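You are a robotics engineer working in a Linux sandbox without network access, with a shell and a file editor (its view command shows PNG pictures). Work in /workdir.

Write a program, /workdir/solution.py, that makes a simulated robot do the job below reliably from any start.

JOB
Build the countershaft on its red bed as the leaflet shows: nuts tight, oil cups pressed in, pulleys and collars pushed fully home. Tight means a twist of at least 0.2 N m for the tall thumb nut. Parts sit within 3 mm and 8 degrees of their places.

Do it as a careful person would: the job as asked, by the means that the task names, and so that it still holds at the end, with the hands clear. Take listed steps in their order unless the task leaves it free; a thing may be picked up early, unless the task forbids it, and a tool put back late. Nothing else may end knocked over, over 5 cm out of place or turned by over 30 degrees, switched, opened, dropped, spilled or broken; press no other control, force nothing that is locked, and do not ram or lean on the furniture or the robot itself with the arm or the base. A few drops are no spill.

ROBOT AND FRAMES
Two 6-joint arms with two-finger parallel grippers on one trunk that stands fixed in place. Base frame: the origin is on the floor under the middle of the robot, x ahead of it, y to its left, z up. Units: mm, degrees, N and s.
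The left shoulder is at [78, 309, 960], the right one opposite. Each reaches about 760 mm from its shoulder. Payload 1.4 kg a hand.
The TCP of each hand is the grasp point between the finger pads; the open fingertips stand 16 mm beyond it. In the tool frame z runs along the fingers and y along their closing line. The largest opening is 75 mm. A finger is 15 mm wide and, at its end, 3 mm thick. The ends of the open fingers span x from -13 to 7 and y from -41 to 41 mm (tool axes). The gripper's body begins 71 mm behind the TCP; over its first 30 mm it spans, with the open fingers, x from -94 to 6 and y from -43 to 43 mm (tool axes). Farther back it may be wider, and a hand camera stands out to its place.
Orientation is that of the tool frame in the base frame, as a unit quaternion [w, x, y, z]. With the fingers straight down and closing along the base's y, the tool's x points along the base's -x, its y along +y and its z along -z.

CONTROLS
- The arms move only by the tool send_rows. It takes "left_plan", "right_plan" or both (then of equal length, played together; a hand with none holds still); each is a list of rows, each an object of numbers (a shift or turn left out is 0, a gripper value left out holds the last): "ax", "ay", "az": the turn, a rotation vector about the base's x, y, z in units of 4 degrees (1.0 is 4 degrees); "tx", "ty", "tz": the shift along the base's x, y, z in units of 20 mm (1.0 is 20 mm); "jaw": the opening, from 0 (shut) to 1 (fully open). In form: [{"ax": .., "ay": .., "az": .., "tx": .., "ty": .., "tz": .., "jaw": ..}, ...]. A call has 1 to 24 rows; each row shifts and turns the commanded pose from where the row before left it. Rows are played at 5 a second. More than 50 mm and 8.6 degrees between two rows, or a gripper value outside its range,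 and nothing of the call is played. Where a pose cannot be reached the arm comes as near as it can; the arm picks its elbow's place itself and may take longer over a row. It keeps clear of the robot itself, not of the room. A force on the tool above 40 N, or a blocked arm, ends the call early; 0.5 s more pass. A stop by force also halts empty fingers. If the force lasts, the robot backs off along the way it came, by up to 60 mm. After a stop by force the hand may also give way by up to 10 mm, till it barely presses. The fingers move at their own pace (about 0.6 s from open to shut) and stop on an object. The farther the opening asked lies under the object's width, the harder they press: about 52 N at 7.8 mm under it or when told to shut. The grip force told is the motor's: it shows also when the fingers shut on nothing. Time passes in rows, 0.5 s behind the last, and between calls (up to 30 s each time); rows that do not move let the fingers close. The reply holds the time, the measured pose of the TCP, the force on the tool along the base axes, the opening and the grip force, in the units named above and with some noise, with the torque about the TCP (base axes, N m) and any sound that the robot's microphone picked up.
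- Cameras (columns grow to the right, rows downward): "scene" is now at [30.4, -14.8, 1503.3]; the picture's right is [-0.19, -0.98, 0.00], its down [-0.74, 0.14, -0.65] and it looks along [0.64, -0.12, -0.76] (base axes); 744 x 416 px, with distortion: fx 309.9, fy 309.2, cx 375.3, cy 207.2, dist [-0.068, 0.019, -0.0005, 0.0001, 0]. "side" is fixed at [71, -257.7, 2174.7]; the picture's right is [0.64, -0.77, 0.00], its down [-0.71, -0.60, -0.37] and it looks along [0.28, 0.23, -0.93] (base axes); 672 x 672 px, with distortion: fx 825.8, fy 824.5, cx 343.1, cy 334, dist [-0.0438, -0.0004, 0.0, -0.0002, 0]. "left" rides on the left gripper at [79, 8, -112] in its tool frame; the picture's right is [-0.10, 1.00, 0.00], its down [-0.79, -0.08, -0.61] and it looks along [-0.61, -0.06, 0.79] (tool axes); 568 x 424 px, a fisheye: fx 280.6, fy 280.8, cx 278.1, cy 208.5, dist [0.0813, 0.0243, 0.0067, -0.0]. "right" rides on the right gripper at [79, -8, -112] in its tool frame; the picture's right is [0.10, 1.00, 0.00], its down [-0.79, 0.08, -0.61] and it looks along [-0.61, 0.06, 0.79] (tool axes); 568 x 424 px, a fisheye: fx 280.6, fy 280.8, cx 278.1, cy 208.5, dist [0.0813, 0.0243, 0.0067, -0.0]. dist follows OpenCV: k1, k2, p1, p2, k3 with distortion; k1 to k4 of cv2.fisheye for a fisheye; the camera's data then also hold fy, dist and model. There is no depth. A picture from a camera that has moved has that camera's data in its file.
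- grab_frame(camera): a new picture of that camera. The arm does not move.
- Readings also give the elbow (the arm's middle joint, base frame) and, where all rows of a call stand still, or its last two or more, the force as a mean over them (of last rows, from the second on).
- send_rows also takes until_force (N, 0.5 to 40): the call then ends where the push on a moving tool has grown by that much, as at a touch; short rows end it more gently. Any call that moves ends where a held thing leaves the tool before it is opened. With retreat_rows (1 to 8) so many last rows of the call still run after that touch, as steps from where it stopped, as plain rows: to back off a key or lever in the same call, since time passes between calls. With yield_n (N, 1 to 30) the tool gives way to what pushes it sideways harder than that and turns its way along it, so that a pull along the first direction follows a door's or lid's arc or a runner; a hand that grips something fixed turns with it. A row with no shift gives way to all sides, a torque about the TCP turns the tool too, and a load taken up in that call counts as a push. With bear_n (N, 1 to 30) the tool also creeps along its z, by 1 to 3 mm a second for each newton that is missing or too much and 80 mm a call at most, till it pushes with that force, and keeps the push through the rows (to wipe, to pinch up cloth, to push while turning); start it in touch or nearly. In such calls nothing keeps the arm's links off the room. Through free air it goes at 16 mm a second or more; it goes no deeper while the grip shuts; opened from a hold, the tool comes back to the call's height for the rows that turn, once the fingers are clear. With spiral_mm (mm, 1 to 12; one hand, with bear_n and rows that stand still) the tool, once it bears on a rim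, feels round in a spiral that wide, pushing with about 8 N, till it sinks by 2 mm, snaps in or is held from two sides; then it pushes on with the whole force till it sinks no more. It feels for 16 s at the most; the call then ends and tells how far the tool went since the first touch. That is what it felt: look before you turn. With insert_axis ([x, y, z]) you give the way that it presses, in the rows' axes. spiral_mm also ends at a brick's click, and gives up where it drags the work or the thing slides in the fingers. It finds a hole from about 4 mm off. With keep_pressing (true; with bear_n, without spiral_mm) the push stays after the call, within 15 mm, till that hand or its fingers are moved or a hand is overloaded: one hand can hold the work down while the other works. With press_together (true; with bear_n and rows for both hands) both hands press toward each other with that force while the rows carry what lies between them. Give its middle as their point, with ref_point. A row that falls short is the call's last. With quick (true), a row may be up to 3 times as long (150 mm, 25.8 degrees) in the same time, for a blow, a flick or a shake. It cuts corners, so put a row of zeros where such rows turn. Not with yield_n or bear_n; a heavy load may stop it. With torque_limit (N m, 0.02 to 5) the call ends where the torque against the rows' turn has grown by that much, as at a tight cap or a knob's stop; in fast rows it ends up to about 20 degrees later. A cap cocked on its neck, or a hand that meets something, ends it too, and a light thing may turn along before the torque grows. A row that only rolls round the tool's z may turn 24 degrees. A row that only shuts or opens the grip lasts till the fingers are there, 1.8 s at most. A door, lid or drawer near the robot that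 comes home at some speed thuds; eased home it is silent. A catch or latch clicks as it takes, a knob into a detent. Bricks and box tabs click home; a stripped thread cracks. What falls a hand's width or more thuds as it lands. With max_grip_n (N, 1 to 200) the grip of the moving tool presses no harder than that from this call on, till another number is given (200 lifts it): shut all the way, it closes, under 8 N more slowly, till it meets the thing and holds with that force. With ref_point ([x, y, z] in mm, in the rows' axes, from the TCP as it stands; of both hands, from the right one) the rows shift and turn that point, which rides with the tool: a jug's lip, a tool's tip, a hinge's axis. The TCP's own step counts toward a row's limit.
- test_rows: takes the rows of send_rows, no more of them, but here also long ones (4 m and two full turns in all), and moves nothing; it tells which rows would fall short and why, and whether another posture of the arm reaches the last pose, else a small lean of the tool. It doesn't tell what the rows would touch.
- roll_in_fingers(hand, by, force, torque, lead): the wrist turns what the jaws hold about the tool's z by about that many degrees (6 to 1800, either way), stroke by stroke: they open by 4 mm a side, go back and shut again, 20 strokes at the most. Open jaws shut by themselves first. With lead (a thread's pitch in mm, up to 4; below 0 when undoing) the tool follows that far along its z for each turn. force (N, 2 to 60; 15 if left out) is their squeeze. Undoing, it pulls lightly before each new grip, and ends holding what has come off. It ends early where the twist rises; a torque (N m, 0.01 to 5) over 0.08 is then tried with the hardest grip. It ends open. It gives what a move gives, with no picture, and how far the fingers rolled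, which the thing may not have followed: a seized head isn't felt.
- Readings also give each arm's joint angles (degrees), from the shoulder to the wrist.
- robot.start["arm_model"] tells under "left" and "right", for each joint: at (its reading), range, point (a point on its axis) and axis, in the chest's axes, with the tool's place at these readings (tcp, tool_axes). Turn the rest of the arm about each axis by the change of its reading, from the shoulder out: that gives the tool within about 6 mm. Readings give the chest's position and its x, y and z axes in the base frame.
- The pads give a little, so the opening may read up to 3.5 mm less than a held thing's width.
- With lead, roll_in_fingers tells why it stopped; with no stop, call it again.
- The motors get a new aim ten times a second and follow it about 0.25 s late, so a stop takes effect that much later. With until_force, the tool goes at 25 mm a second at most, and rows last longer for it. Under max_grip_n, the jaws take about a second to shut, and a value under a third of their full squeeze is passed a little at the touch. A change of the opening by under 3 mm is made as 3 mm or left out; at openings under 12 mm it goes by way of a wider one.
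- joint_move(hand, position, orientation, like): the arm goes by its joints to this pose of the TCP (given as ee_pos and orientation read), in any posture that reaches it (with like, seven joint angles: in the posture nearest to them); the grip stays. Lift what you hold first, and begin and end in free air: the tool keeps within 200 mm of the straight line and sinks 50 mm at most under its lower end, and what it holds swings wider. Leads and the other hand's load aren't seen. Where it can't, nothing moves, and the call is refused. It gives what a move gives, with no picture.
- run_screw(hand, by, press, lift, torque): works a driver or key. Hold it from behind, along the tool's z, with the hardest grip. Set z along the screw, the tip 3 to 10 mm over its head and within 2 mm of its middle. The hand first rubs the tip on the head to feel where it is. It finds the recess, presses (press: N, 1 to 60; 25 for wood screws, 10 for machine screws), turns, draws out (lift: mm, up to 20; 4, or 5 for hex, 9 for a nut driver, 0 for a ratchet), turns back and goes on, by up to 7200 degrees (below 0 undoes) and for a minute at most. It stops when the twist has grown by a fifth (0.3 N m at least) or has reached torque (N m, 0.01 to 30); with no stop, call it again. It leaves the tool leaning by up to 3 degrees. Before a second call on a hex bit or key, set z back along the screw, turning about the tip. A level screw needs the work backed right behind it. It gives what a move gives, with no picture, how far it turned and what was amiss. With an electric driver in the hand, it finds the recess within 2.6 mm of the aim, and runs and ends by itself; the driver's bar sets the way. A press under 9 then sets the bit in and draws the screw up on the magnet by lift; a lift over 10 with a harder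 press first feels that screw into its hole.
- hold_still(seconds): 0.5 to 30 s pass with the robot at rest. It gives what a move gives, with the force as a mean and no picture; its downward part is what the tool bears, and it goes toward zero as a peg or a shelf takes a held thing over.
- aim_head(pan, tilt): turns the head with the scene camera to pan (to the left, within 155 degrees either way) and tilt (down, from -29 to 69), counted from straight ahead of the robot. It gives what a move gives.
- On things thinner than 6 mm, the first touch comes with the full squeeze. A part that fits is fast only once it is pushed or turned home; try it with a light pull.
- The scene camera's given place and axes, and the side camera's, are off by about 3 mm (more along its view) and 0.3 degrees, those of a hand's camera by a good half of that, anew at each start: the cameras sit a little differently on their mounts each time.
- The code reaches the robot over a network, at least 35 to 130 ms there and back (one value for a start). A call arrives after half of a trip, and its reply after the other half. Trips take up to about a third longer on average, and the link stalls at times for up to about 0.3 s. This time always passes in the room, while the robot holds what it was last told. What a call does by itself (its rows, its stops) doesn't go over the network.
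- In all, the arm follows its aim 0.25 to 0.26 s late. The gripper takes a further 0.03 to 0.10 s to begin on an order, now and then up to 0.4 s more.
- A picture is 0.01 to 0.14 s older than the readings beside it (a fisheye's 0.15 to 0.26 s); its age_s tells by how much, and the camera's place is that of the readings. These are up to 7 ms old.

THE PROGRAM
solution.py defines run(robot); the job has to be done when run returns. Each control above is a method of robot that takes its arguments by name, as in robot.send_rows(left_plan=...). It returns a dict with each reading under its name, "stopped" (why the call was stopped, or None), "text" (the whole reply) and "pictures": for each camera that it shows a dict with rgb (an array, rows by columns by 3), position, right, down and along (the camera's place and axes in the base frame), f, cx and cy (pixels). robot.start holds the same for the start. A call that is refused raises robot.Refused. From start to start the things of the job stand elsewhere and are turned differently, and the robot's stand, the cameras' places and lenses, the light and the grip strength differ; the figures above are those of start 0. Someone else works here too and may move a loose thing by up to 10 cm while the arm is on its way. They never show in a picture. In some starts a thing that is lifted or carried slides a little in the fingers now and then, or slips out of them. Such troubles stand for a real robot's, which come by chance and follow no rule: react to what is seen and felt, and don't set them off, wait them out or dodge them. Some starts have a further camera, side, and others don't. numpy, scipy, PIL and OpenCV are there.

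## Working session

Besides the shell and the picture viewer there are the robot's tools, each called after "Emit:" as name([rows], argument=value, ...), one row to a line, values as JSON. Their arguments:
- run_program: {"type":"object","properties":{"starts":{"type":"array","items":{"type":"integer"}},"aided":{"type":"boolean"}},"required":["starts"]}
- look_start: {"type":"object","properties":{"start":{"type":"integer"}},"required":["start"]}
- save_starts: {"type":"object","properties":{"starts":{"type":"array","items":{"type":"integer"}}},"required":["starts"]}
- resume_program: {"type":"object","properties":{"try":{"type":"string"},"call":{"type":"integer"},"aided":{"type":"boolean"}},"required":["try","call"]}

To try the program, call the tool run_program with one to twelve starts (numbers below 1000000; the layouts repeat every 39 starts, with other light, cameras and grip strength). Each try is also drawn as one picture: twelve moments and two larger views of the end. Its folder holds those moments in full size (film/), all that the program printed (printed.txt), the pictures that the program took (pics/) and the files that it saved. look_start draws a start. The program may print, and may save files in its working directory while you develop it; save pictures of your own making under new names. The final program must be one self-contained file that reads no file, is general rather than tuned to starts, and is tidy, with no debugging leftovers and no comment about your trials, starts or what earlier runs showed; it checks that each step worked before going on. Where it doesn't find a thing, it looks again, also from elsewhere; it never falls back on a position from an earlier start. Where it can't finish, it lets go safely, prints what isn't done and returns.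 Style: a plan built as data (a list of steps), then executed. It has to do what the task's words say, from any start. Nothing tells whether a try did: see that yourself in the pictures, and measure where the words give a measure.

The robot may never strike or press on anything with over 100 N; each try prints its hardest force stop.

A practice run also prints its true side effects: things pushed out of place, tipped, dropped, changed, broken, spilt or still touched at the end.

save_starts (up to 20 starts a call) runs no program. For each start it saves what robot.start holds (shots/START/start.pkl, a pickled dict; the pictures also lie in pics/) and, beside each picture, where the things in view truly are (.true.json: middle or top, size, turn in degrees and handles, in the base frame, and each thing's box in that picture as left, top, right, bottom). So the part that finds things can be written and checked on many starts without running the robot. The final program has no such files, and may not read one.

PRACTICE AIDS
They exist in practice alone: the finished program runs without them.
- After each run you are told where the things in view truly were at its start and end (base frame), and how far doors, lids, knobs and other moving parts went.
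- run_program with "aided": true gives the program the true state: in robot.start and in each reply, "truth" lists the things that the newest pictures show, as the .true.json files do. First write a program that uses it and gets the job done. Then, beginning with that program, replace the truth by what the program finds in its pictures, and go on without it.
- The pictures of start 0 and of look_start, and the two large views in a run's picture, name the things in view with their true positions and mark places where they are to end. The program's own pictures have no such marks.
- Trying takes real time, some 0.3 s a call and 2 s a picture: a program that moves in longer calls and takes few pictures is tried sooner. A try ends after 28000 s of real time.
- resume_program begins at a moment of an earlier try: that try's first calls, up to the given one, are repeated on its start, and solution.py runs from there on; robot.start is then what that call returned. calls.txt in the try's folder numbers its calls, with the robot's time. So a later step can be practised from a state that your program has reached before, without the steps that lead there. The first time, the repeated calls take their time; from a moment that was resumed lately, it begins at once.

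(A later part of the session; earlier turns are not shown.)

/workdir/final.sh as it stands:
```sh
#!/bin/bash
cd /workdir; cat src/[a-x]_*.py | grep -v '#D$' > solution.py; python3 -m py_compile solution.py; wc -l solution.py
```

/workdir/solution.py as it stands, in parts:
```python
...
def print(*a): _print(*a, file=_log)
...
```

```bash
cd /workdir && grep -E "peck|==|collar:|slid|held|gauge" runs/057_start100/log.txt | cut -c1-120 | awk '/held/{t=$NF; next} {print $0, "t" t}'
```

```text
== left collar left score -5.2 [635.26 354.51 767.02] z [ 0.5   0.01 -0.87] [ 0.61 -0.2  -0.77] stop None c 1101 t 2182. t
  peck 1 -0.4 [-1.31  0.43  0.46] part [ 5.   19.64  4.08  0.43  0.15  0.4 ] t9
  peck 2 -0.4 [-0.98  0.32  0.24] part [ 5.33 19.51  3.86  0.53  0.13  0.39] t9
  peck 3 -0.3 [ 0.65 -0.22  0.27] part [ 6.98 19.1   3.91  0.62  0.07  0.47] t15
  peck 4 -0.2 [ 0.24 -0.09  1.52] part [ 6.57 19.26  5.16  0.58 -0.17  0.57] t15
  peck 5 -0.3 [-0.3   0.09 -0.95] part [ 6.02 19.41  2.7   0.58 -0.04  0.6 ] t15
  peck 6 0.0 [-0.07  0.    1.34] part [ 6.32 19.64  5.01  0.57 -0.13  0.46] t9
  peck 7 0.1 [-1.89  0.6   0.77] part [ 4.5  20.25  4.45  0.67  0.05  0.6 ] t9
  peck 9 0.2 [ 1.2  -0.41  1.04] part [ 7.62 19.37  4.73  0.57 -0.19  0.5 ] t9
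  peck 10 0.1 [-0.36  0.1   1.24] part [ 6.01 19.82  4.92  0.57 -0.11  0.41] t15
  peck 11 0.1 [-1.    0.31 -0.23] part [ 5.37 20.01  3.46  0.62 -0.08  0.59] t15
  peck 12 0.3 [ 1.26 -0.43  0.29] part [ 7.67 19.42  3.99  0.64 -0.05  0.64] t15
  peck 13 0.3 [-2.14  0.67  0.5 ] part [ 4.26 20.51  4.21  0.61  0.04  0.54] t9
  peck 14 0.2 [ 0.55 -0.19 -0.97] part [ 6.94 19.62  2.74  0.63 -0.12  0.67] t9
  peck 15 0.3 [ 0.37 -0.15  1.  ] part [ 6.78 19.72  4.72  0.61 -0.17  0.6 ] t9
left collar: the collar does not go in t9
== left collar left score -5.7 [635.81 349.87 766.39] z [ 0.5   0.02 -0.86] [ 0.61 -0.19 -0.77] stop None c 1220 t 2371. t9
  peck 1 -15.7 [ 1.3  -0.42 -0.47] part [ 2.82  4.26 -0.46 -1.15  0.52 -1.26] t15
  slid 0.0 [  1.37 -15.68  -0.47  -1.25   0.14  -1.26] [ 0.75 -1.26 -0.02  0.02 -1.59  0.59] t15
  gauge collar 0.33 0.84 [ 0.06  9.9   0.05 -0.45 -0.38 -0.69] t15
  gauge collar 0.62 0.62 [ 0.07 -0.45 -0.22 -0.05  0.26 -0.14] t15
  gauge collar 0.63 0.64 [ 0.01 -0.37 -0.37 -0.24  0.35 -0.09] t15
```

```bash
cd /workdir && python3 - <<'E'
import glob,re,numpy as np
R=[]
for r in sorted(glob.glob('runs/05[024]_start*')):
    cur=None
    for l in open(r+'/log.txt'):
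        if l.startswith('== ') and 'nut' in l: cur=[]; R.append(cur)
        if l.startswith('   twist'): cur.append(float(re.findall(r'-?\d+\.\d+',l)[2]))
R=[np.array(c) for c in R if len(c)>10]
free=np.array([np.median(c[:10]) for c in R]); top=np.array([c[-12:].max() for c in R])
print(len(R),'free',np.percentile(free,[0,50,100]),'peak',np.percentile(top,[0,50,100]),'peak-free',np.percentile(top-free,[0,5,50,100]))
E
./final.sh && cp -r src src_058 && cp solution.py final_058.py && grep -c "#D\|dev_\|pickle\|truth" solution.py
```

```text
92 free [0.    0.04  0.065] peak [0.28 0.44 0.66] peak-free [0.24    0.27775 0.3925  0.65   ]
2111 solution.py
0
```

Emit:
run_program(starts=[11700,15603,19506,23409,27312,31215,35118,39021])

```text
start 11700: the program ran to its end; ended at 2195 s after 1134 calls; force stops 0; side effects: none; picture: runs/058_start11700/film.png
truly, at the start (base frame, mm): countershaft bed middle [587.0, 4.0, 786.0], turned -92.0 degrees; bearing shell middle [465.0, 212.0, 765.0], turned -90.0 degrees; bearing shell middle [530.0, 212.0, 761.0], turned -90.0 degrees; bearing cap middle [615.0, 212.0, 765.0], turned -90.0 degrees; bearing shell middle [465.0, -152.0, 765.0], turned -90.0 degrees; bearing shell middle [530.0, -152.0, 761.0], turned -90.0 degrees; bearing cap middle [615.0, -152.0, 765.0], turned -90.0 degrees; stepped countershaft middle [479.0, 27.0, 774.0], turned -87.0 degrees; brass spacer ring middle [465.0, 348.0, 765.0], turned -90.0 degrees; vee pulley middle [551.0, 348.0, 781.0], turned -90.0 degrees; black stop collar middle [636.0, 348.0, 767.0], turned -90.0 degrees; flanged belt pulley middle [499.0, -288.0, 779.0], turned -90.0 degrees; black stop collar middle [600.0, -288.0, 767.0], turned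 -90.0 degrees; tall thumb nut middle [465.0, 280.0, 766.0], turned -90.0 degrees; tall thumb nut middle [530.0, 280.0, 766.0], turned -90.0 degrees; oil cup middle [615.0, 280.0, 769.0], turned -90.0 degrees
truly, at the end (base frame, mm): countershaft bed middle [587.0, 4.0, 786.0], turned -91.0 degrees; bearing shell middle [589.0, 59.0, 797.0], turned -91.0 degrees; bearing shell middle [587.0, 59.0, 814.0], turned -91.0 degrees; bearing cap middle [589.0, 59.0, 819.0], turned -91.0 degrees; bearing shell middle [587.0, -50.0, 797.0], turned -92.0 degrees; bearing shell middle [584.0, -50.0, 814.0], turned -92.0 degrees; bearing cap middle [586.0, -51.0, 819.0], turned -92.0 degrees; stepped countershaft middle [587.0, 4.0, 805.0], turned -91.0 degrees; brass spacer ring middle [589.0, 83.0, 805.0], turned -91.0 degrees; vee pulley middle [589.0, 98.0, 805.0], turned -91.0 degrees; black stop collar middle [590.0, 114.0, 805.0], turned -91.0 degrees; flanged belt pulley middle [585.0, -83.0, 805.0], turned -92.0 degrees; black stop collar middle [584.0, -104.0, 805.0], turned -92.0 degrees; tall thumb nut middle [618.0, 59.0, 832.0], turned -100.0 degrees; tall thumb nut middle [558.0, 60.0, 832.0], turned -99.0 degrees; oil cup middle [589.0, 59.0, 841.0], turned -97.0 degrees
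right cap: the cap is no longer where it was
The countershaft is built.

start 15603: the program ran to its end; ended at 2197 s after 1099 calls; force stops 0; side effects: none; picture: runs/058_start15603/film.png
truly, at the start (base frame, mm): countershaft bed middle [610.0, 10.0, 786.0], turned -85.0 degrees; bearing shell middle [465.0, 212.0, 765.0], turned -90.0 degrees; bearing shell middle [530.0, 212.0, 761.0], turned -90.0 degrees; bearing cap middle [615.0, 212.0, 765.0], turned -90.0 degrees; bearing shell middle [465.0, -152.0, 765.0], turned -90.0 degrees; bearing shell middle [530.0, -152.0, 761.0], turned -90.0 degrees; bearing cap middle [615.0, -152.0, 765.0], turned -90.0 degrees; stepped countershaft middle [480.0, 30.0, 774.0], turned -90.0 degrees; brass spacer ring middle [465.0, 348.0, 765.0], turned -90.0 degrees; vee pulley middle [551.0, 348.0, 781.0], turned -90.0 degrees; black stop collar middle [636.0, 348.0, 767.0], turned -90.0 degrees; flanged belt pulley middle [499.0, -288.0, 779.0], turned -90.0 degrees; black stop collar middle [600.0, -288.0, 767.0], turned -90.0 degrees; tall thumb nut middle [465.0, 280.0, 766.0], turned -90.0 degrees; tall thumb nut middle [530.0, 280.0, 766.0], turned -90.0 degrees; oil cup middle [615.0, 280.0, 769.0], turned -90.0 degrees
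truly, at the end (base frame, mm): countershaft bed middle [609.0, 10.0, 786.0], turned -85.0 degrees; bearing shell middle [606.0, 65.0, 797.0], turned -85.0 degrees; bearing shell middle [604.0, 65.0, 814.0], turned -85.0 degrees; bearing cap middle [605.0, 65.0, 819.0], turned -85.0 degrees; bearing shell middle [614.0, -44.0, 797.0], turned -85.0 degrees; bearing shell middle [613.0, -44.0, 814.0], turned -85.0 degrees; bearing cap middle [614.0, -44.0, 819.0], turned -85.0 degrees; stepped countershaft middle [609.0, 10.0, 805.0], turned -85.0 degrees; brass spacer ring middle [603.0, 88.0, 805.0], turned -85.0 degrees; vee pulley middle [602.0, 103.0, 805.0], turned -85.0 degrees; black stop collar middle [600.0, 119.0, 805.0], turned -85.0 degrees; flanged belt pulley middle [617.0, -77.0, 805.0], turned -85.0 degrees; black stop collar middle [618.0, -97.0, 805.0], turned -85.0 degrees; tall thumb nut middle [635.0, 68.0, 832.0], turned -114.0 degrees; tall thumb nut middle [575.0, 62.0, 832.0], turned -104.0 degrees; oil cup middle [605.0, 65.0, 841.0], turned -95.0 degrees
The countershaft is built.

start 19506: the program ran to its end; ended at 2871 s after 1521 calls; force stops 0; side effects: none; picture: runs/058_start19506/film.png
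truly, at the start (base frame, mm): countershaft bed middle [634.0, 42.0, 786.0], turned -85.0 degrees; bearing shell middle [465.0, 212.0, 765.0], turned -90.0 degrees; bearing shell middle [530.0, 212.0, 761.0], turned -90.0 degrees; bearing cap middle [615.0, 212.0, 765.0], turned -90.0 degrees; bearing shell middle [465.0, -152.0, 765.0], turned -90.0 degrees; bearing shell middle [530.0, -152.0, 761.0], turned -90.0 degrees; bearing cap middle [615.0, -152.0, 765.0], turned -90.0 degrees; stepped countershaft middle [491.0, 34.0, 774.0], turned -91.0 degrees; brass spacer ring middle [465.0, 348.0, 765.0], turned -90.0 degrees; vee pulley middle [551.0, 348.0, 781.0], turned -90.0 degrees; black stop collar middle [636.0, 348.0, 767.0], turned -90.0 degrees; flanged belt pulley middle [499.0, -288.0, 779.0], turned -90.0 degrees; black stop collar middle [600.0, -288.0, 767.0], turned -90.0 degrees; tall thumb nut middle [465.0, 280.0, 766.0], turned -90.0 degrees; tall thumb nut middle [530.0, 280.0, 766.0], turned -90.0 degrees; oil cup middle [615.0, 280.0, 769.0], turned -90.0 degrees
truly, at the end (base frame, mm): countershaft bed middle [634.0, 42.0, 786.0], turned -85.0 degrees; bearing shell middle [630.0, 97.0, 797.0], turned -85.0 degrees; bearing shell middle [628.0, 96.0, 814.0], turned -85.0 degrees; bearing cap middle [629.0, 97.0, 819.0], turned -85.0 degrees; bearing shell middle [641.0, -12.0, 797.0], turned -85.0 degrees; bearing shell middle [638.0, -12.0, 814.0], turned -85.0 degrees; bearing cap middle [639.0, -13.0, 819.0], turned -85.0 degrees; stepped countershaft middle [634.0, 42.0, 805.0], turned -85.0 degrees; brass spacer ring middle [627.0, 120.0, 805.0], turned -85.0 degrees; vee pulley middle [625.0, 135.0, 805.0], turned -85.0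 degrees; black stop collar middle [624.0, 151.0, 805.0], turned -85.0 degrees; flanged belt pulley middle [642.0, -45.0, 805.0], turned -85.0 degrees; black stop collar middle [644.0, -66.0, 805.0], turned -85.0 degrees; tall thumb nut middle [659.0, 100.0, 832.0], turned -103.0 degrees; tall thumb nut middle [610.0, -15.0, 832.0], turned 43.0 degrees; oil cup middle [629.0, 97.0, 841.0], turned -81.0 degrees
left rear nut: stopped in row 5 (left hand): the held thing left the tool; the commanded pose is now the measured one
right rear nut: stopped in row 3 (right hand): the held thing left the tool; the commanded pose is now the measured one
right oil cup: the oil cup does not go in
The countershaft is built.

start 23409: the program ran to its end; ended at 2258 s after 1161 calls; force stops 0; side effects: none; picture: runs/058_start23409/film.png
truly, at the start (base frame, mm): countershaft bed middle [624.0, 5.0, 786.0], turned -91.0 degrees; bearing shell middle [465.0, 212.0, 765.0], turned -90.0 degrees; bearing shell middle [530.0, 212.0, 761.0], turned -90.0 degrees; bearing cap middle [615.0, 212.0, 765.0], turned -90.0 degrees; bearing shell middle [465.0, -152.0, 765.0], turned -90.0 degrees; bearing shell middle [530.0, -152.0, 761.0], turned -90.0 degrees; bearing cap middle [615.0, -152.0, 765.0], turned -90.0 degrees; stepped countershaft middle [484.0, 26.0, 774.0], turned -82.0 degrees; brass spacer ring middle [465.0, 348.0, 765.0], turned -90.0 degrees; vee pulley middle [551.0, 348.0, 781.0], turned -90.0 degrees; black stop collar middle [636.0, 348.0, 767.0], turned -90.0 degrees; flanged belt pulley middle [499.0, -288.0, 779.0], turned -90.0 degrees; black stop collar middle [600.0, -288.0, 767.0], turned -90.0 degrees; tall thumb nut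 middle [465.0, 280.0, 766.0], turned -90.0 degrees; tall thumb nut middle [530.0, 280.0, 766.0], turned -90.0 degrees; oil cup middle [615.0, 280.0, 769.0], turned -90.0 degrees
truly, at the end (base frame, mm): countershaft bed middle [624.0, 5.0, 786.0], turned -91.0 degrees; bearing shell middle [626.0, 60.0, 797.0], turned -91.0 degrees; bearing shell middle [624.0, 60.0, 814.0], turned -91.0 degrees; bearing cap middle [625.0, 60.0, 819.0], turned -91.0 degrees; bearing shell middle [624.0, -49.0, 797.0], turned -91.0 degrees; bearing shell middle [622.0, -49.0, 814.0], turned -91.0 degrees; bearing cap middle [623.0, -50.0, 819.0], turned -91.0 degrees; stepped countershaft middle [624.0, 5.0, 805.0], turned -91.0 degrees; brass spacer ring middle [625.0, 84.0, 805.0], turned -91.0 degrees; vee pulley middle [626.0, 99.0, 805.0], turned -91.0 degrees; black stop collar middle [626.0, 115.0, 805.0], turned -91.0 degrees; flanged belt pulley middle [623.0, -82.0, 805.0], turned -91.0 degrees; black stop collar middle [622.0, -103.0, 805.0], turned -91.0 degrees; tall thumb nut middle [595.0, 61.0, 832.0], turned -111.0 degrees; tall thumb nut middle [655.0, 60.0, 832.0], turned -107.0 degrees; oil cup middle [625.0, 60.0, 841.0], turned -98.0 degrees
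The countershaft is built.

start 27312: the program ran to its end; ended at 2487 s after 1281 calls; force stops 0; side effects: none; picture: runs/058_start27312/film.png
truly, at the start (base frame, mm): countershaft bed middle [637.0, 33.0, 786.0], turned -94.0 degrees; bearing shell middle [465.0, 212.0, 765.0], turned -90.0 degrees; bearing shell middle [530.0, 212.0, 761.0], turned -90.0 degrees; bearing cap middle [615.0, 212.0, 765.0], turned -90.0 degrees; bearing shell middle [465.0, -152.0, 765.0], turned -90.0 degrees; bearing shell middle [530.0, -152.0, 761.0], turned -90.0 degrees; bearing cap middle [615.0, -152.0, 765.0], turned -90.0 degrees; stepped countershaft middle [454.0, 24.0, 774.0], turned -80.0 degrees; brass spacer ring middle [465.0, 348.0, 765.0], turned -90.0 degrees; vee pulley middle [551.0, 348.0, 781.0], turned -90.0 degrees; black stop collar middle [636.0, 348.0, 767.0], turned -90.0 degrees; flanged belt pulley middle [499.0, -288.0, 779.0], turned -90.0 degrees; black stop collar middle [600.0, -288.0, 767.0], turned -90.0 degrees; tall thumb nut middle [465.0, 280.0, 766.0], turned -90.0 degrees; tall thumb nut middle [530.0, 280.0, 766.0], turned -90.0 degrees; oil cup middle [615.0, 280.0, 769.0], turned -90.0 degrees
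truly, at the end (base frame, mm): countershaft bed middle [637.0, 33.0, 786.0], turned -94.0 degrees; bearing shell middle [640.0, 87.0, 797.0], turned -94.0 degrees; bearing shell middle [641.0, 87.0, 814.0], turned -95.0 degrees; bearing cap middle [640.0, 87.0, 819.0], turned -94.0 degrees; bearing shell middle [634.0, -22.0, 797.0], turned -94.0 degrees; bearing shell middle [631.0, -22.0, 814.0], turned -95.0 degrees; bearing cap middle [633.0, -22.0, 819.0], turned -95.0 degrees; stepped countershaft middle [637.0, 32.0, 805.0], turned -94.0 degrees; brass spacer ring middle [643.0, 111.0, 805.0], turned -94.0 degrees; vee pulley middle [644.0, 126.0, 805.0], turned -94.0 degrees; black stop collar middle [645.0, 142.0, 805.0], turned -94.0 degrees; flanged belt pulley middle [630.0, -54.0, 805.0], turned -95.0 degrees; black stop collar middle [628.0, -75.0, 805.0], turned -95.0 degrees; tall thumb nut middle [611.0, 90.0, 832.0], turned -115.0 degrees; tall thumb nut middle [671.0, 85.0, 832.0], turned -111.0 degrees; oil cup middle [640.0, 87.0, 841.0], turned -88.0 degrees
right upper shell: stopped in row 6 (right hand): the held thing left the tool; the commanded pose is now the measured one
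The countershaft is built.

start 31215: the program ran to its end; ended at 2273 s after 1136 calls; force stops 0; side effects: none; picture: runs/058_start31215/film.png
truly, at the start (base frame, mm): countershaft bed middle [625.0, 55.0, 786.0], turned -101.0 degrees; bearing shell middle [465.0, 212.0, 765.0], turned -90.0 degrees; bearing shell middle [530.0, 212.0, 761.0], turned -90.0 degrees; bearing cap middle [615.0, 212.0, 765.0], turned -90.0 degrees; bearing shell middle [470.0, -153.0, 765.0], turned -89.0 degrees; bearing shell middle [535.0, -152.0, 761.0], turned -89.0 degrees; bearing cap middle [620.0, -151.0, 765.0], turned -89.0 degrees; stepped countershaft middle [476.0, 28.0, 774.0], turned -97.0 degrees; brass spacer ring middle [465.0, 348.0, 765.0], turned -90.0 degrees; vee pulley middle [551.0, 348.0, 781.0], turned -90.0 degrees; black stop collar middle [636.0, 348.0, 767.0], turned -90.0 degrees; flanged belt pulley middle [507.0, -289.0, 779.0], turned -89.0 degrees; black stop collar middle [608.0, -287.0, 767.0], turned -89.0 degrees; tall thumb nut middle [465.0, 280.0, 766.0], turned -90.0 degrees; tall thumb nut middle [530.0, 280.0, 766.0], turned -90.0 degrees; oil cup middle [615.0, 280.0, 769.0], turned -90.0 degrees
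truly, at the end (base frame, mm): countershaft bed middle [624.0, 55.0, 786.0], turned -101.0 degrees; bearing shell middle [633.0, 109.0, 797.0], turned -101.0 degrees; bearing shell middle [636.0, 108.0, 814.0], turned -100.0 degrees; bearing cap middle [635.0, 108.0, 819.0], turned -100.0 degrees; bearing shell middle [613.0, 1.0, 797.0], turned -101.0 degrees; bearing shell middle [616.0, 1.0, 814.0], turned -101.0 degrees; bearing cap middle [614.0, 1.0, 819.0], turned -101.0 degrees; stepped countershaft middle [624.0, 55.0, 805.0], turned -101.0 degrees; brass spacer ring middle [639.0, 132.0, 805.0], turned -101.0 degrees; vee pulley middle [642.0, 147.0, 805.0], turned -101.0 degrees; black stop collar middle [645.0, 163.0, 805.0], turned -101.0 degrees; flanged belt pulley middle [609.0, -31.0, 805.0], turned -101.0 degrees; black stop collar middle [605.0, -52.0, 805.0], turned -101.0 degrees; tall thumb nut middle [664.0, 103.0, 832.0], turned -104.0 degrees; tall thumb nut middle [605.0, 114.0, 832.0], turned -114.0 degrees; oil cup middle [635.0, 108.0, 841.0], turned -84.0 degrees
The countershaft is built.

start 35118: the program ran to its end; ended at 2538 s after 1343 calls; force stops 0; side effects: none; picture: runs/058_start35118/film.png
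truly, at the start (base frame, mm): countershaft bed middle [640.0, 45.0, 786.0], turned -122.0 degrees; bearing shell middle [465.0, 212.0, 765.0], turned -90.0 degrees; bearing shell middle [530.0, 212.0, 761.0], turned -90.0 degrees; bearing cap middle [615.0, 212.0, 765.0], turned -90.0 degrees; bearing shell middle [465.0, -152.0, 765.0], turned -90.0 degrees; bearing shell middle [530.0, -152.0, 761.0], turned -90.0 degrees; bearing cap middle [615.0, -152.0, 765.0], turned -90.0 degrees; stepped countershaft middle [459.0, 32.0, 774.0], turned -88.0 degrees; brass spacer ring middle [465.0, 348.0, 765.0], turned -90.0 degrees; vee pulley middle [551.0, 348.0, 781.0], turned -90.0 degrees; black stop collar middle [636.0, 348.0, 767.0], turned -90.0 degrees; flanged belt pulley middle [499.0, -288.0, 779.0], turned -90.0 degrees; black stop collar middle [600.0, -288.0, 767.0], turned -90.0 degrees; tall thumb nut middle [465.0, 280.0, 766.0], turned -90.0 degrees; tall thumb nut middle [530.0, 280.0, 766.0], turned -90.0 degrees; oil cup middle [615.0, 280.0, 769.0], turned -90.0 degrees
truly, at the end (base frame, mm): countershaft bed middle [639.0, 45.0, 786.0], turned -122.0 degrees; bearing shell middle [667.0, 92.0, 797.0], turned -122.0 degrees; bearing shell middle [669.0, 91.0, 814.0], turned -121.0 degrees; bearing cap middle [668.0, 92.0, 819.0], turned -121.0 degrees; bearing shell middle [611.0, -1.0, 797.0], turned -122.0 degrees; bearing shell middle [611.0, -2.0, 814.0], turned -122.0 degrees; bearing cap middle [610.0, -1.0, 819.0], turned 59.0 degrees; stepped countershaft middle [639.0, 45.0, 805.0], turned -122.0 degrees; brass spacer ring middle [680.0, 112.0, 805.0], turned -122.0 degrees; vee pulley middle [688.0, 125.0, 805.0], turned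 -122.0 degrees; black stop collar middle [697.0, 138.0, 805.0], turned -122.0 degrees; flanged belt pulley middle [594.0, -29.0, 805.0], turned -122.0 degrees; black stop collar middle [583.0, -47.0, 805.0], turned -122.0 degrees; tall thumb nut middle [643.0, 108.0, 832.0], turned -108.0 degrees; tall thumb nut middle [694.0, 76.0, 832.0], turned -106.0 degrees; oil cup middle [668.0, 92.0, 841.0], turned -83.0 degrees
The countershaft is built.

start 39021: the program ran to its end; ended at 2401 s after 1261 calls; force stops 0; side effects: none; picture: runs/058_start39021/film.png
truly, at the start (base frame, mm): countershaft bed middle [620.0, 52.0, 786.0], turned -79.0 degrees; bearing shell middle [465.0, 212.0, 765.0], turned -90.0 degrees; bearing shell middle [530.0, 212.0, 761.0], turned -90.0 degrees; bearing cap middle [615.0, 212.0, 765.0], turned -90.0 degrees; bearing shell middle [465.0, -152.0, 765.0], turned -90.0 degrees; bearing shell middle [530.0, -152.0, 761.0], turned -90.0 degrees; bearing cap middle [615.0, -152.0, 765.0], turned -90.0 degrees; stepped countershaft middle [487.0, 31.0, 774.0], turned -101.0 degrees; brass spacer ring middle [465.0, 348.0, 765.0], turned -90.0 degrees; vee pulley middle [551.0, 348.0, 781.0], turned -90.0 degrees; black stop collar middle [636.0, 348.0, 767.0], turned -90.0 degrees; flanged belt pulley middle [499.0, -288.0, 779.0], turned -90.0 degrees; black stop collar middle [600.0, -288.0, 767.0], turned -90.0 degrees; tall thumb nut middle [465.0, 280.0, 766.0], turned -90.0 degrees; tall thumb nut middle [530.0, 280.0, 766.0], turned -90.0 degrees; oil cup middle [615.0, 280.0, 769.0], turned -90.0 degrees
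truly, at the end (base frame, mm): countershaft bed middle [620.0, 52.0, 786.0], turned -79.0 degrees; bearing shell middle [609.0, 106.0, 797.0], turned -80.0 degrees; bearing shell middle [611.0, 106.0, 814.0], turned -79.0 degrees; bearing cap middle [610.0, 106.0, 819.0], turned -79.0 degrees; bearing shell middle [629.0, -2.0, 797.0], turned -80.0 degrees; bearing shell middle [631.0, -1.0, 814.0], turned -80.0 degrees; bearing cap middle [630.0, -2.0, 819.0], turned -80.0 degrees; stepped countershaft middle [620.0, 52.0, 805.0], turned -80.0 degrees; brass spacer ring middle [606.0, 129.0, 805.0], turned -79.0 degrees; vee pulley middle [603.0, 144.0, 805.0], turned -80.0 degrees; black stop collar middle [600.0, 160.0, 805.0], turned -80.0 degrees; flanged belt pulley middle [636.0, -34.0, 805.0], turned -80.0 degrees; black stop collar middle [640.0, -54.0, 805.0], turned -80.0 degrees; tall thumb nut middle [639.0, 112.0, 832.0], turned -104.0 degrees; tall thumb nut middle [581.0, 101.0, 832.0], turned -112.0 degrees; oil cup middle [610.0, 106.0, 841.0], turned -87.0 degrees
right lower shell: stopped in row 6 (right hand): the held thing left the tool; the commanded pose is now the measured one
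right front nut: stopped in row 3 (right hand): the held thing left the tool; the commanded pose is now the measured one
The countershaft is built.
```

```bash
cd /workdir && cat > ends.py <<'E'
import glob,re,sys,cv2,numpy as np
ims=[]
for r in sorted(glob.glob(f'runs/{sys.argv[1]}_start*')):
    f=sorted(glob.glob(r+'/pics/*_right.png'),key=lambda s:int(re.findall(r'(\d+)_\w+.png',s)[0]))[-1]
    im=cv2.resize(cv2.imread(f)[::-1,::-1][140:410,70:370],None,fx=1.4,fy=1.4,interpolation=cv2.INTER_CUBIC)
    cv2.putText(im,r.split('start')[1],(5,370),0,.7,(255,255,255),2); ims.append(im)
while len(ims)%4: ims.append(0*ims[0])
cv2.imwrite('v/m.jpg',np.vstack([np.hstack(ims[k:k+4]) for k in range(0,len(ims),4)]))
E
python3 ends.py 058; cmp solution.py final_058.py && echo same
```

```text
same
```

View /workdir/v/m.jpg

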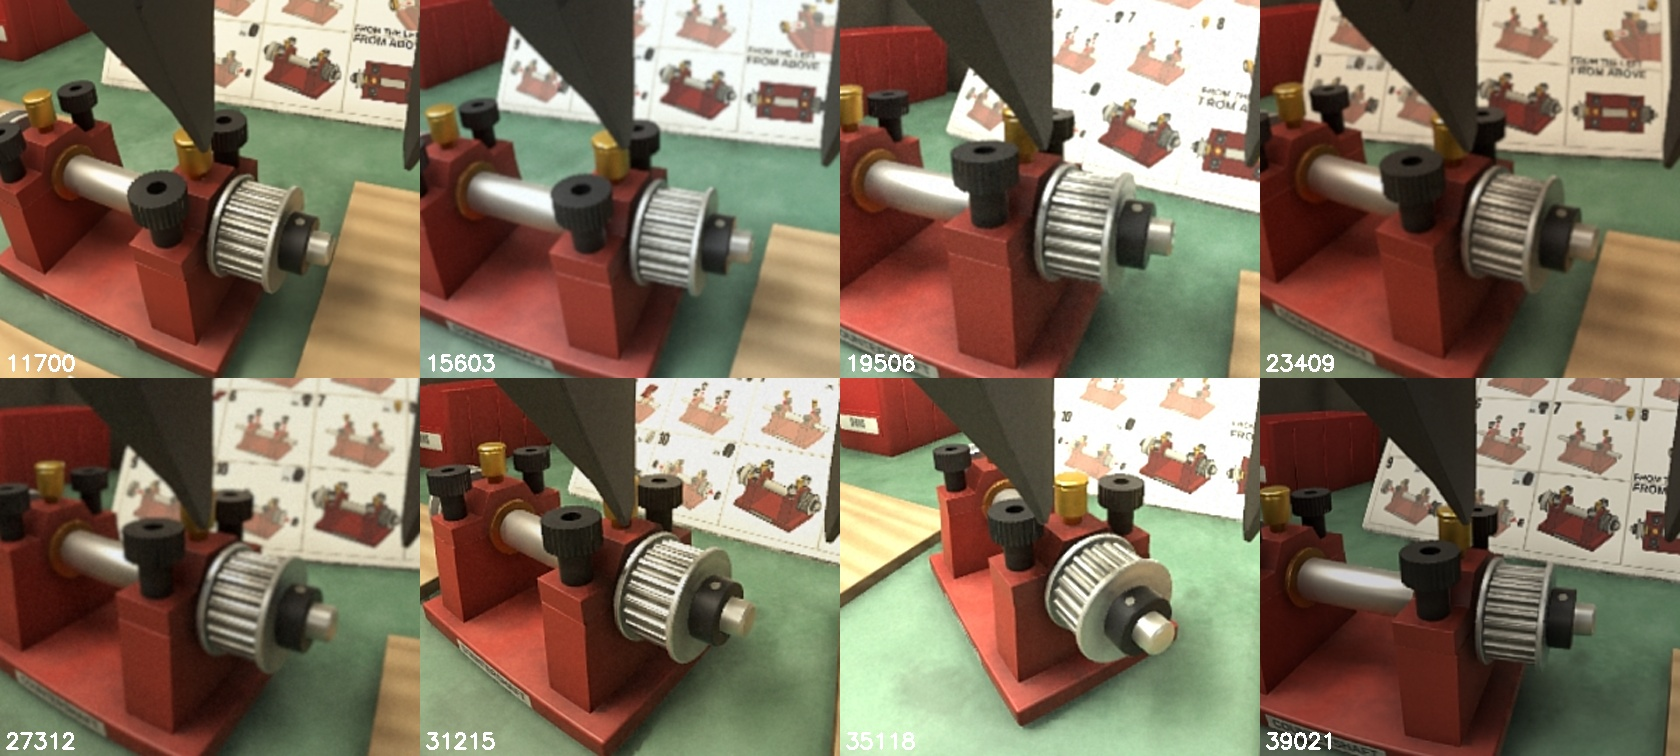

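Emit:
run_program(starts=[42924,46827,50730,54633])

```text
start 42924: the program ran to its end; ended at 2351 s after 1235 calls; force stops 0; side effects: none; picture: runs/059_start42924/film.png
truly, at the start (base frame, mm): countershaft bed middle [608.0, 14.0, 786.0], turned -103.0 degrees; bearing shell middle [465.0, 212.0, 765.0], turned -90.0 degrees; bearing shell middle [530.0, 212.0, 761.0], turned -90.0 degrees; bearing cap middle [615.0, 212.0, 765.0], turned -90.0 degrees; bearing shell middle [470.0, -156.0, 765.0], turned -89.0 degrees; bearing shell middle [535.0, -154.0, 761.0], turned -89.0 degrees; bearing cap middle [620.0, -153.0, 765.0], turned -89.0 degrees; stepped countershaft middle [463.0, 26.0, 774.0], turned -77.0 degrees; brass spacer ring middle [465.0, 348.0, 765.0], turned -90.0 degrees; vee pulley middle [551.0, 348.0, 781.0], turned -90.0 degrees; black stop collar middle [636.0, 348.0, 767.0], turned -90.0 degrees; flanged belt pulley middle [507.0, -291.0, 779.0], turned -89.0 degrees; black stop collar middle [608.0, -289.0, 767.0], turned -89.0 degrees; tall thumb nut middle [465.0, 280.0, 766.0], turned -90.0 degrees; tall thumb nut middle [530.0, 280.0, 766.0], turned -90.0 degrees; oil cup middle [615.0, 280.0, 769.0], turned -90.0 degrees
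truly, at the end (base frame, mm): countershaft bed middle [608.0, 14.0, 786.0], turned -103.0 degrees; bearing shell middle [619.0, 69.0, 797.0], turned -103.0 degrees; bearing shell middle [622.0, 68.0, 814.0], turned -103.0 degrees; bearing cap middle [621.0, 68.0, 819.0], turned -103.0 degrees; bearing shell middle [597.0, -39.0, 797.0], turned -103.0 degrees; bearing shell middle [594.0, -39.0, 814.0], turned -103.0 degrees; bearing cap middle [596.0, -39.0, 819.0], turned -103.0 degrees; stepped countershaft middle [608.0, 15.0, 805.0], turned -103.0 degrees; brass spacer ring middle [626.0, 92.0, 805.0], turned -103.0 degrees; vee pulley middle [629.0, 106.0, 805.0], turned -103.0 degrees; black stop collar middle [633.0, 122.0, 805.0], turned -103.0 degrees; flanged belt pulley middle [588.0, -71.0, 805.0], turned -103.0 degrees; black stop collar middle [584.0, -91.0, 805.0], turned -103.0 degrees; tall thumb nut middle [591.0, 75.0, 832.0], turned -108.0 degrees; tall thumb nut middle [650.0, 61.0, 832.0], turned -107.0 degrees; oil cup middle [621.0, 68.0, 841.0], turned -96.0 degrees
right collar: the collar does not go in
The countershaft is built.

start 46827: the program ran to its end; ended at 2182 s after 1095 calls; force stops 0; side effects: none; picture: runs/059_start46827/film.png
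truly, at the start (base frame, mm): countershaft bed middle [600.0, 21.0, 786.0], turned -93.0 degrees; bearing shell middle [465.0, 212.0, 765.0], turned -90.0 degrees; bearing shell middle [530.0, 212.0, 761.0], turned -90.0 degrees; bearing cap middle [615.0, 212.0, 765.0], turned -90.0 degrees; bearing shell middle [465.0, -152.0, 765.0], turned -90.0 degrees; bearing shell middle [530.0, -152.0, 761.0], turned -90.0 degrees; bearing cap middle [615.0, -152.0, 765.0], turned -90.0 degrees; stepped countershaft middle [478.0, 30.0, 774.0], turned -99.0 degrees; brass spacer ring middle [465.0, 348.0, 765.0], turned -90.0 degrees; vee pulley middle [551.0, 348.0, 781.0], turned -90.0 degrees; black stop collar middle [636.0, 348.0, 767.0], turned -90.0 degrees; flanged belt pulley middle [499.0, -288.0, 779.0], turned -90.0 degrees; black stop collar middle [600.0, -288.0, 767.0], turned -90.0 degrees; tall thumb nut middle [465.0, 280.0, 766.0], turned -90.0 degrees; tall thumb nut middle [530.0, 280.0, 766.0], turned -90.0 degrees; oil cup middle [615.0, 280.0, 769.0], turned -90.0 degrees
truly, at the end (base frame, mm): countershaft bed middle [600.0, 21.0, 786.0], turned -93.0 degrees; bearing shell middle [605.0, 77.0, 797.0], turned -93.0 degrees; bearing shell middle [602.0, 76.0, 814.0], turned -93.0 degrees; bearing cap middle [603.0, 76.0, 819.0], turned -93.0 degrees; bearing shell middle [598.0, -33.0, 797.0], turned -93.0 degrees; bearing shell middle [596.0, -33.0, 814.0], turned -93.0 degrees; bearing cap middle [597.0, -33.0, 819.0], turned -93.0 degrees; stepped countershaft middle [600.0, 21.0, 805.0], turned -93.0 degrees; brass spacer ring middle [605.0, 100.0, 805.0], turned -93.0 degrees; vee pulley middle [605.0, 115.0, 805.0], turned -93.0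 degrees; black stop collar middle [606.0, 131.0, 805.0], turned -93.0 degrees; flanged belt pulley middle [596.0, -65.0, 805.0], turned -93.0 degrees; black stop collar middle [594.0, -86.0, 805.0], turned -93.0 degrees; tall thumb nut middle [573.0, 78.0, 832.0], turned -110.0 degrees; tall thumb nut middle [633.0, 75.0, 832.0], turned -111.0 degrees; oil cup middle [603.0, 76.0, 841.0], turned -84.0 degrees
The countershaft is built.

start 50730: the program ran to its end; ended at 2291 s after 1206 calls; force stops 0; side effects: none; picture: runs/059_start50730/film.png
truly, at the start (base frame, mm): countershaft bed middle [594.0, 62.0, 786.0], turned -83.0 degrees; bearing shell middle [465.0, 212.0, 765.0], turned -90.0 degrees; bearing shell middle [530.0, 212.0, 761.0], turned -90.0 degrees; bearing cap middle [615.0, 212.0, 765.0], turned -90.0 degrees; bearing shell middle [470.0, -151.0, 765.0], turned -90.0 degrees; bearing shell middle [535.0, -151.0, 761.0], turned -90.0 degrees; bearing cap middle [620.0, -150.0, 765.0], turned -90.0 degrees; stepped countershaft middle [457.0, 28.0, 774.0], turned -85.0 degrees; brass spacer ring middle [465.0, 348.0, 765.0], turned -90.0 degrees; vee pulley middle [551.0, 348.0, 781.0], turned -90.0 degrees; black stop collar middle [636.0, 348.0, 767.0], turned -90.0 degrees; flanged belt pulley middle [505.0, -287.0, 779.0], turned -90.0 degrees; black stop collar middle [606.0, -286.0, 767.0], turned -90.0 degrees; tall thumb nut middle [465.0, 280.0, 766.0], turned -90.0 degrees; tall thumb nut middle [530.0, 280.0, 766.0], turned -90.0 degrees; oil cup middle [615.0, 280.0, 769.0], turned -90.0 degrees
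truly, at the end (base frame, mm): countershaft bed middle [593.0, 62.0, 786.0], turned -83.0 degrees; bearing shell middle [588.0, 117.0, 797.0], turned -83.0 degrees; bearing shell middle [585.0, 116.0, 814.0], turned -83.0 degrees; bearing cap middle [600.0, 8.0, 819.0], turned -83.0 degrees; bearing shell middle [601.0, 8.0, 797.0], turned -83.0 degrees; bearing shell middle [599.0, 8.0, 814.0], turned -83.0 degrees; bearing cap middle [586.0, 117.0, 819.0], turned -83.0 degrees; stepped countershaft middle [594.0, 62.0, 805.0], turned -83.0 degrees; brass spacer ring middle [584.0, 140.0, 805.0], turned -83.0 degrees; vee pulley middle [582.0, 155.0, 805.0], turned -83.0 degrees; black stop collar middle [580.0, 171.0, 805.0], turned -83.0 degrees; flanged belt pulley middle [604.0, -24.0, 805.0], turned -83.0 degrees; black stop collar middle [607.0, -45.0, 805.0], turned -83.0 degrees; tall thumb nut middle [557.0, 113.0, 832.0], turned -104.0 degrees; tall thumb nut middle [616.0, 120.0, 832.0], turned -103.0 degrees; oil cup middle [586.0, 117.0, 841.0], turned -89.0 degrees
The countershaft is built.

start 54633: the program ran to its end; ended at 2233 s after 1130 calls; force stops 0; side effects: none; picture: runs/059_start54633/film.png
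truly, at the start (base frame, mm): countershaft bed middle [626.0, 14.0, 786.0], turned -109.0 degrees; bearing shell middle [465.0, 212.0, 765.0], turned -90.0 degrees; bearing shell middle [530.0, 212.0, 761.0], turned -90.0 degrees; bearing cap middle [615.0, 212.0, 765.0], turned -90.0 degrees; bearing shell middle [465.0, -152.0, 765.0], turned -90.0 degrees; bearing shell middle [530.0, -152.0, 761.0], turned -90.0 degrees; bearing cap middle [615.0, -152.0, 765.0], turned -90.0 degrees; stepped countershaft middle [456.0, 32.0, 774.0], turned -97.0 degrees; brass spacer ring middle [465.0, 348.0, 765.0], turned -90.0 degrees; vee pulley middle [551.0, 348.0, 781.0], turned -90.0 degrees; black stop collar middle [636.0, 348.0, 767.0], turned -90.0 degrees; flanged belt pulley middle [499.0, -288.0, 779.0], turned -90.0 degrees; black stop collar middle [600.0, -288.0, 767.0], turned -90.0 degrees; tall thumb nut middle [465.0, 280.0, 766.0], turned -90.0 degrees; tall thumb nut middle [530.0, 280.0, 766.0], turned -90.0 degrees; oil cup middle [615.0, 280.0, 769.0], turned -90.0 degrees
truly, at the end (base frame, mm): countershaft bed middle [626.0, 14.0, 786.0], turned -109.0 degrees; bearing shell middle [643.0, 67.0, 797.0], turned -109.0 degrees; bearing shell middle [645.0, 65.0, 814.0], turned -109.0 degrees; bearing cap middle [644.0, 66.0, 819.0], turned -109.0 degrees; bearing shell middle [609.0, -38.0, 797.0], turned -109.0 degrees; bearing shell middle [607.0, -37.0, 814.0], turned -109.0 degrees; bearing cap middle [608.0, -38.0, 819.0], turned -109.0 degrees; stepped countershaft middle [626.0, 14.0, 805.0], turned -109.0 degrees; brass spacer ring middle [651.0, 88.0, 805.0], turned -109.0 degrees; vee pulley middle [656.0, 102.0, 805.0], turned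 -109.0 degrees; black stop collar middle [661.0, 118.0, 805.0], turned -109.0 degrees; flanged belt pulley middle [597.0, -68.0, 805.0], turned -109.0 degrees; black stop collar middle [590.0, -88.0, 805.0], turned -109.0 degrees; tall thumb nut middle [615.0, 76.0, 832.0], turned -113.0 degrees; tall thumb nut middle [672.0, 56.0, 832.0], turned -109.0 degrees; oil cup middle [644.0, 66.0, 841.0], turned -88.0 degrees
The countershaft is built.
```

```bash
cd /workdir && python3 ends.py 059 && python3 - <<'E'
import glob,cv2,numpy as np
top=cv2.imread('v/m.jpg'); row=[cv2.resize(cv2.imread(r+'/film.png')[410:590,960:1280],(420,236)) for r in sorted(glob.glob('runs/059_start*'))]
cv2.imwrite('v/m.jpg',np.vstack([top,np.hstack(row)]))
E
cmp solution.py final_058.py && echo same; grep -n "print(\|open(\|^import\|^from" solution.py; cat runs/05[89]_start*/printed.txt | sed 's/stopped in row.*: the held/the held/; s/^[a-z ]*: //' | sort | uniq -c
```

```text
same
6:import collections
7:import contextlib
8:import copy
9:import functools
10:import itertools
12:import cv2
13:import numpy as np
14:from scipy import ndimage
15:from scipy.spatial.transform import Rotation
2095:            print(f'{name}: {trouble}')
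2111:    print('Not done: ' + ', '.join(step.name for step in todo) if todo else 'The countershaft is built.')
     12 The countershaft is built.
      1 the cap is no longer where it was
      1 the collar does not go in
      5 the held thing left the tool; the commanded pose is now the measured one
      1 the oil cup does not go in
```

View /workdir/v/m.jpg

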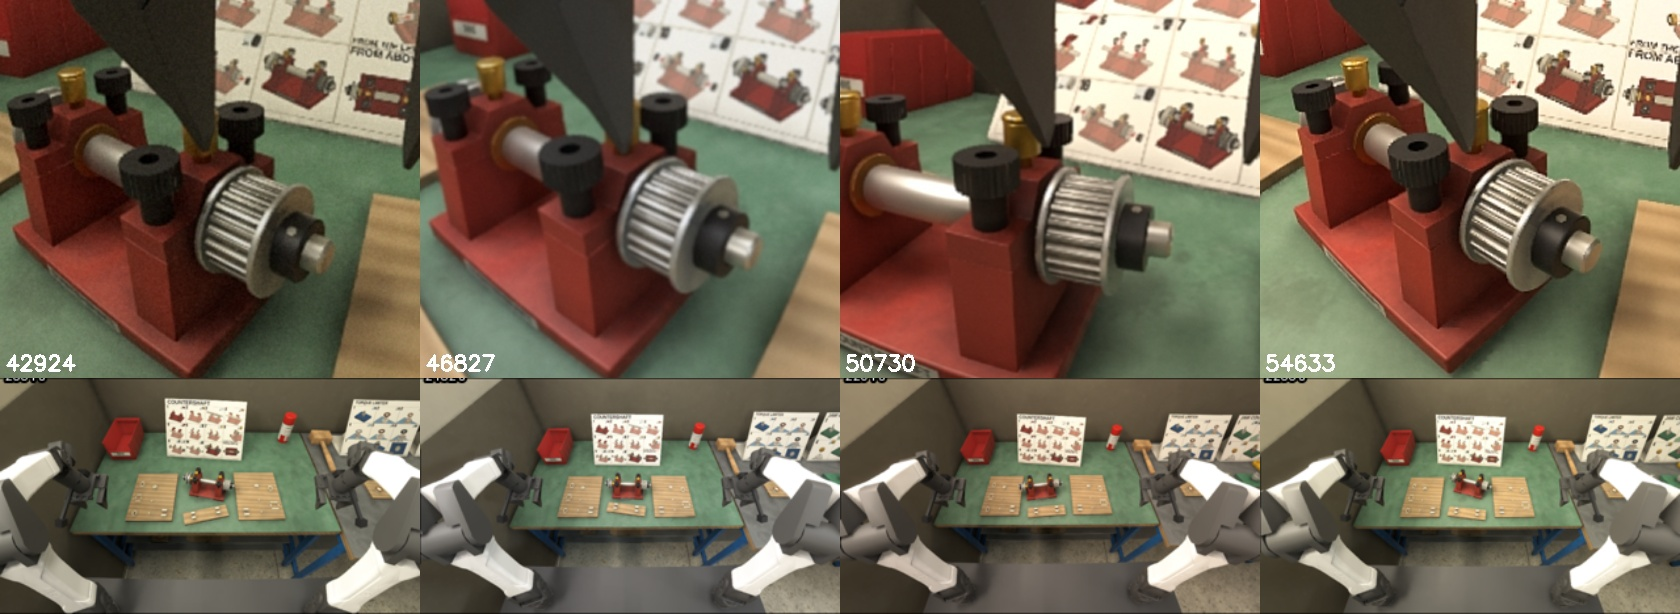

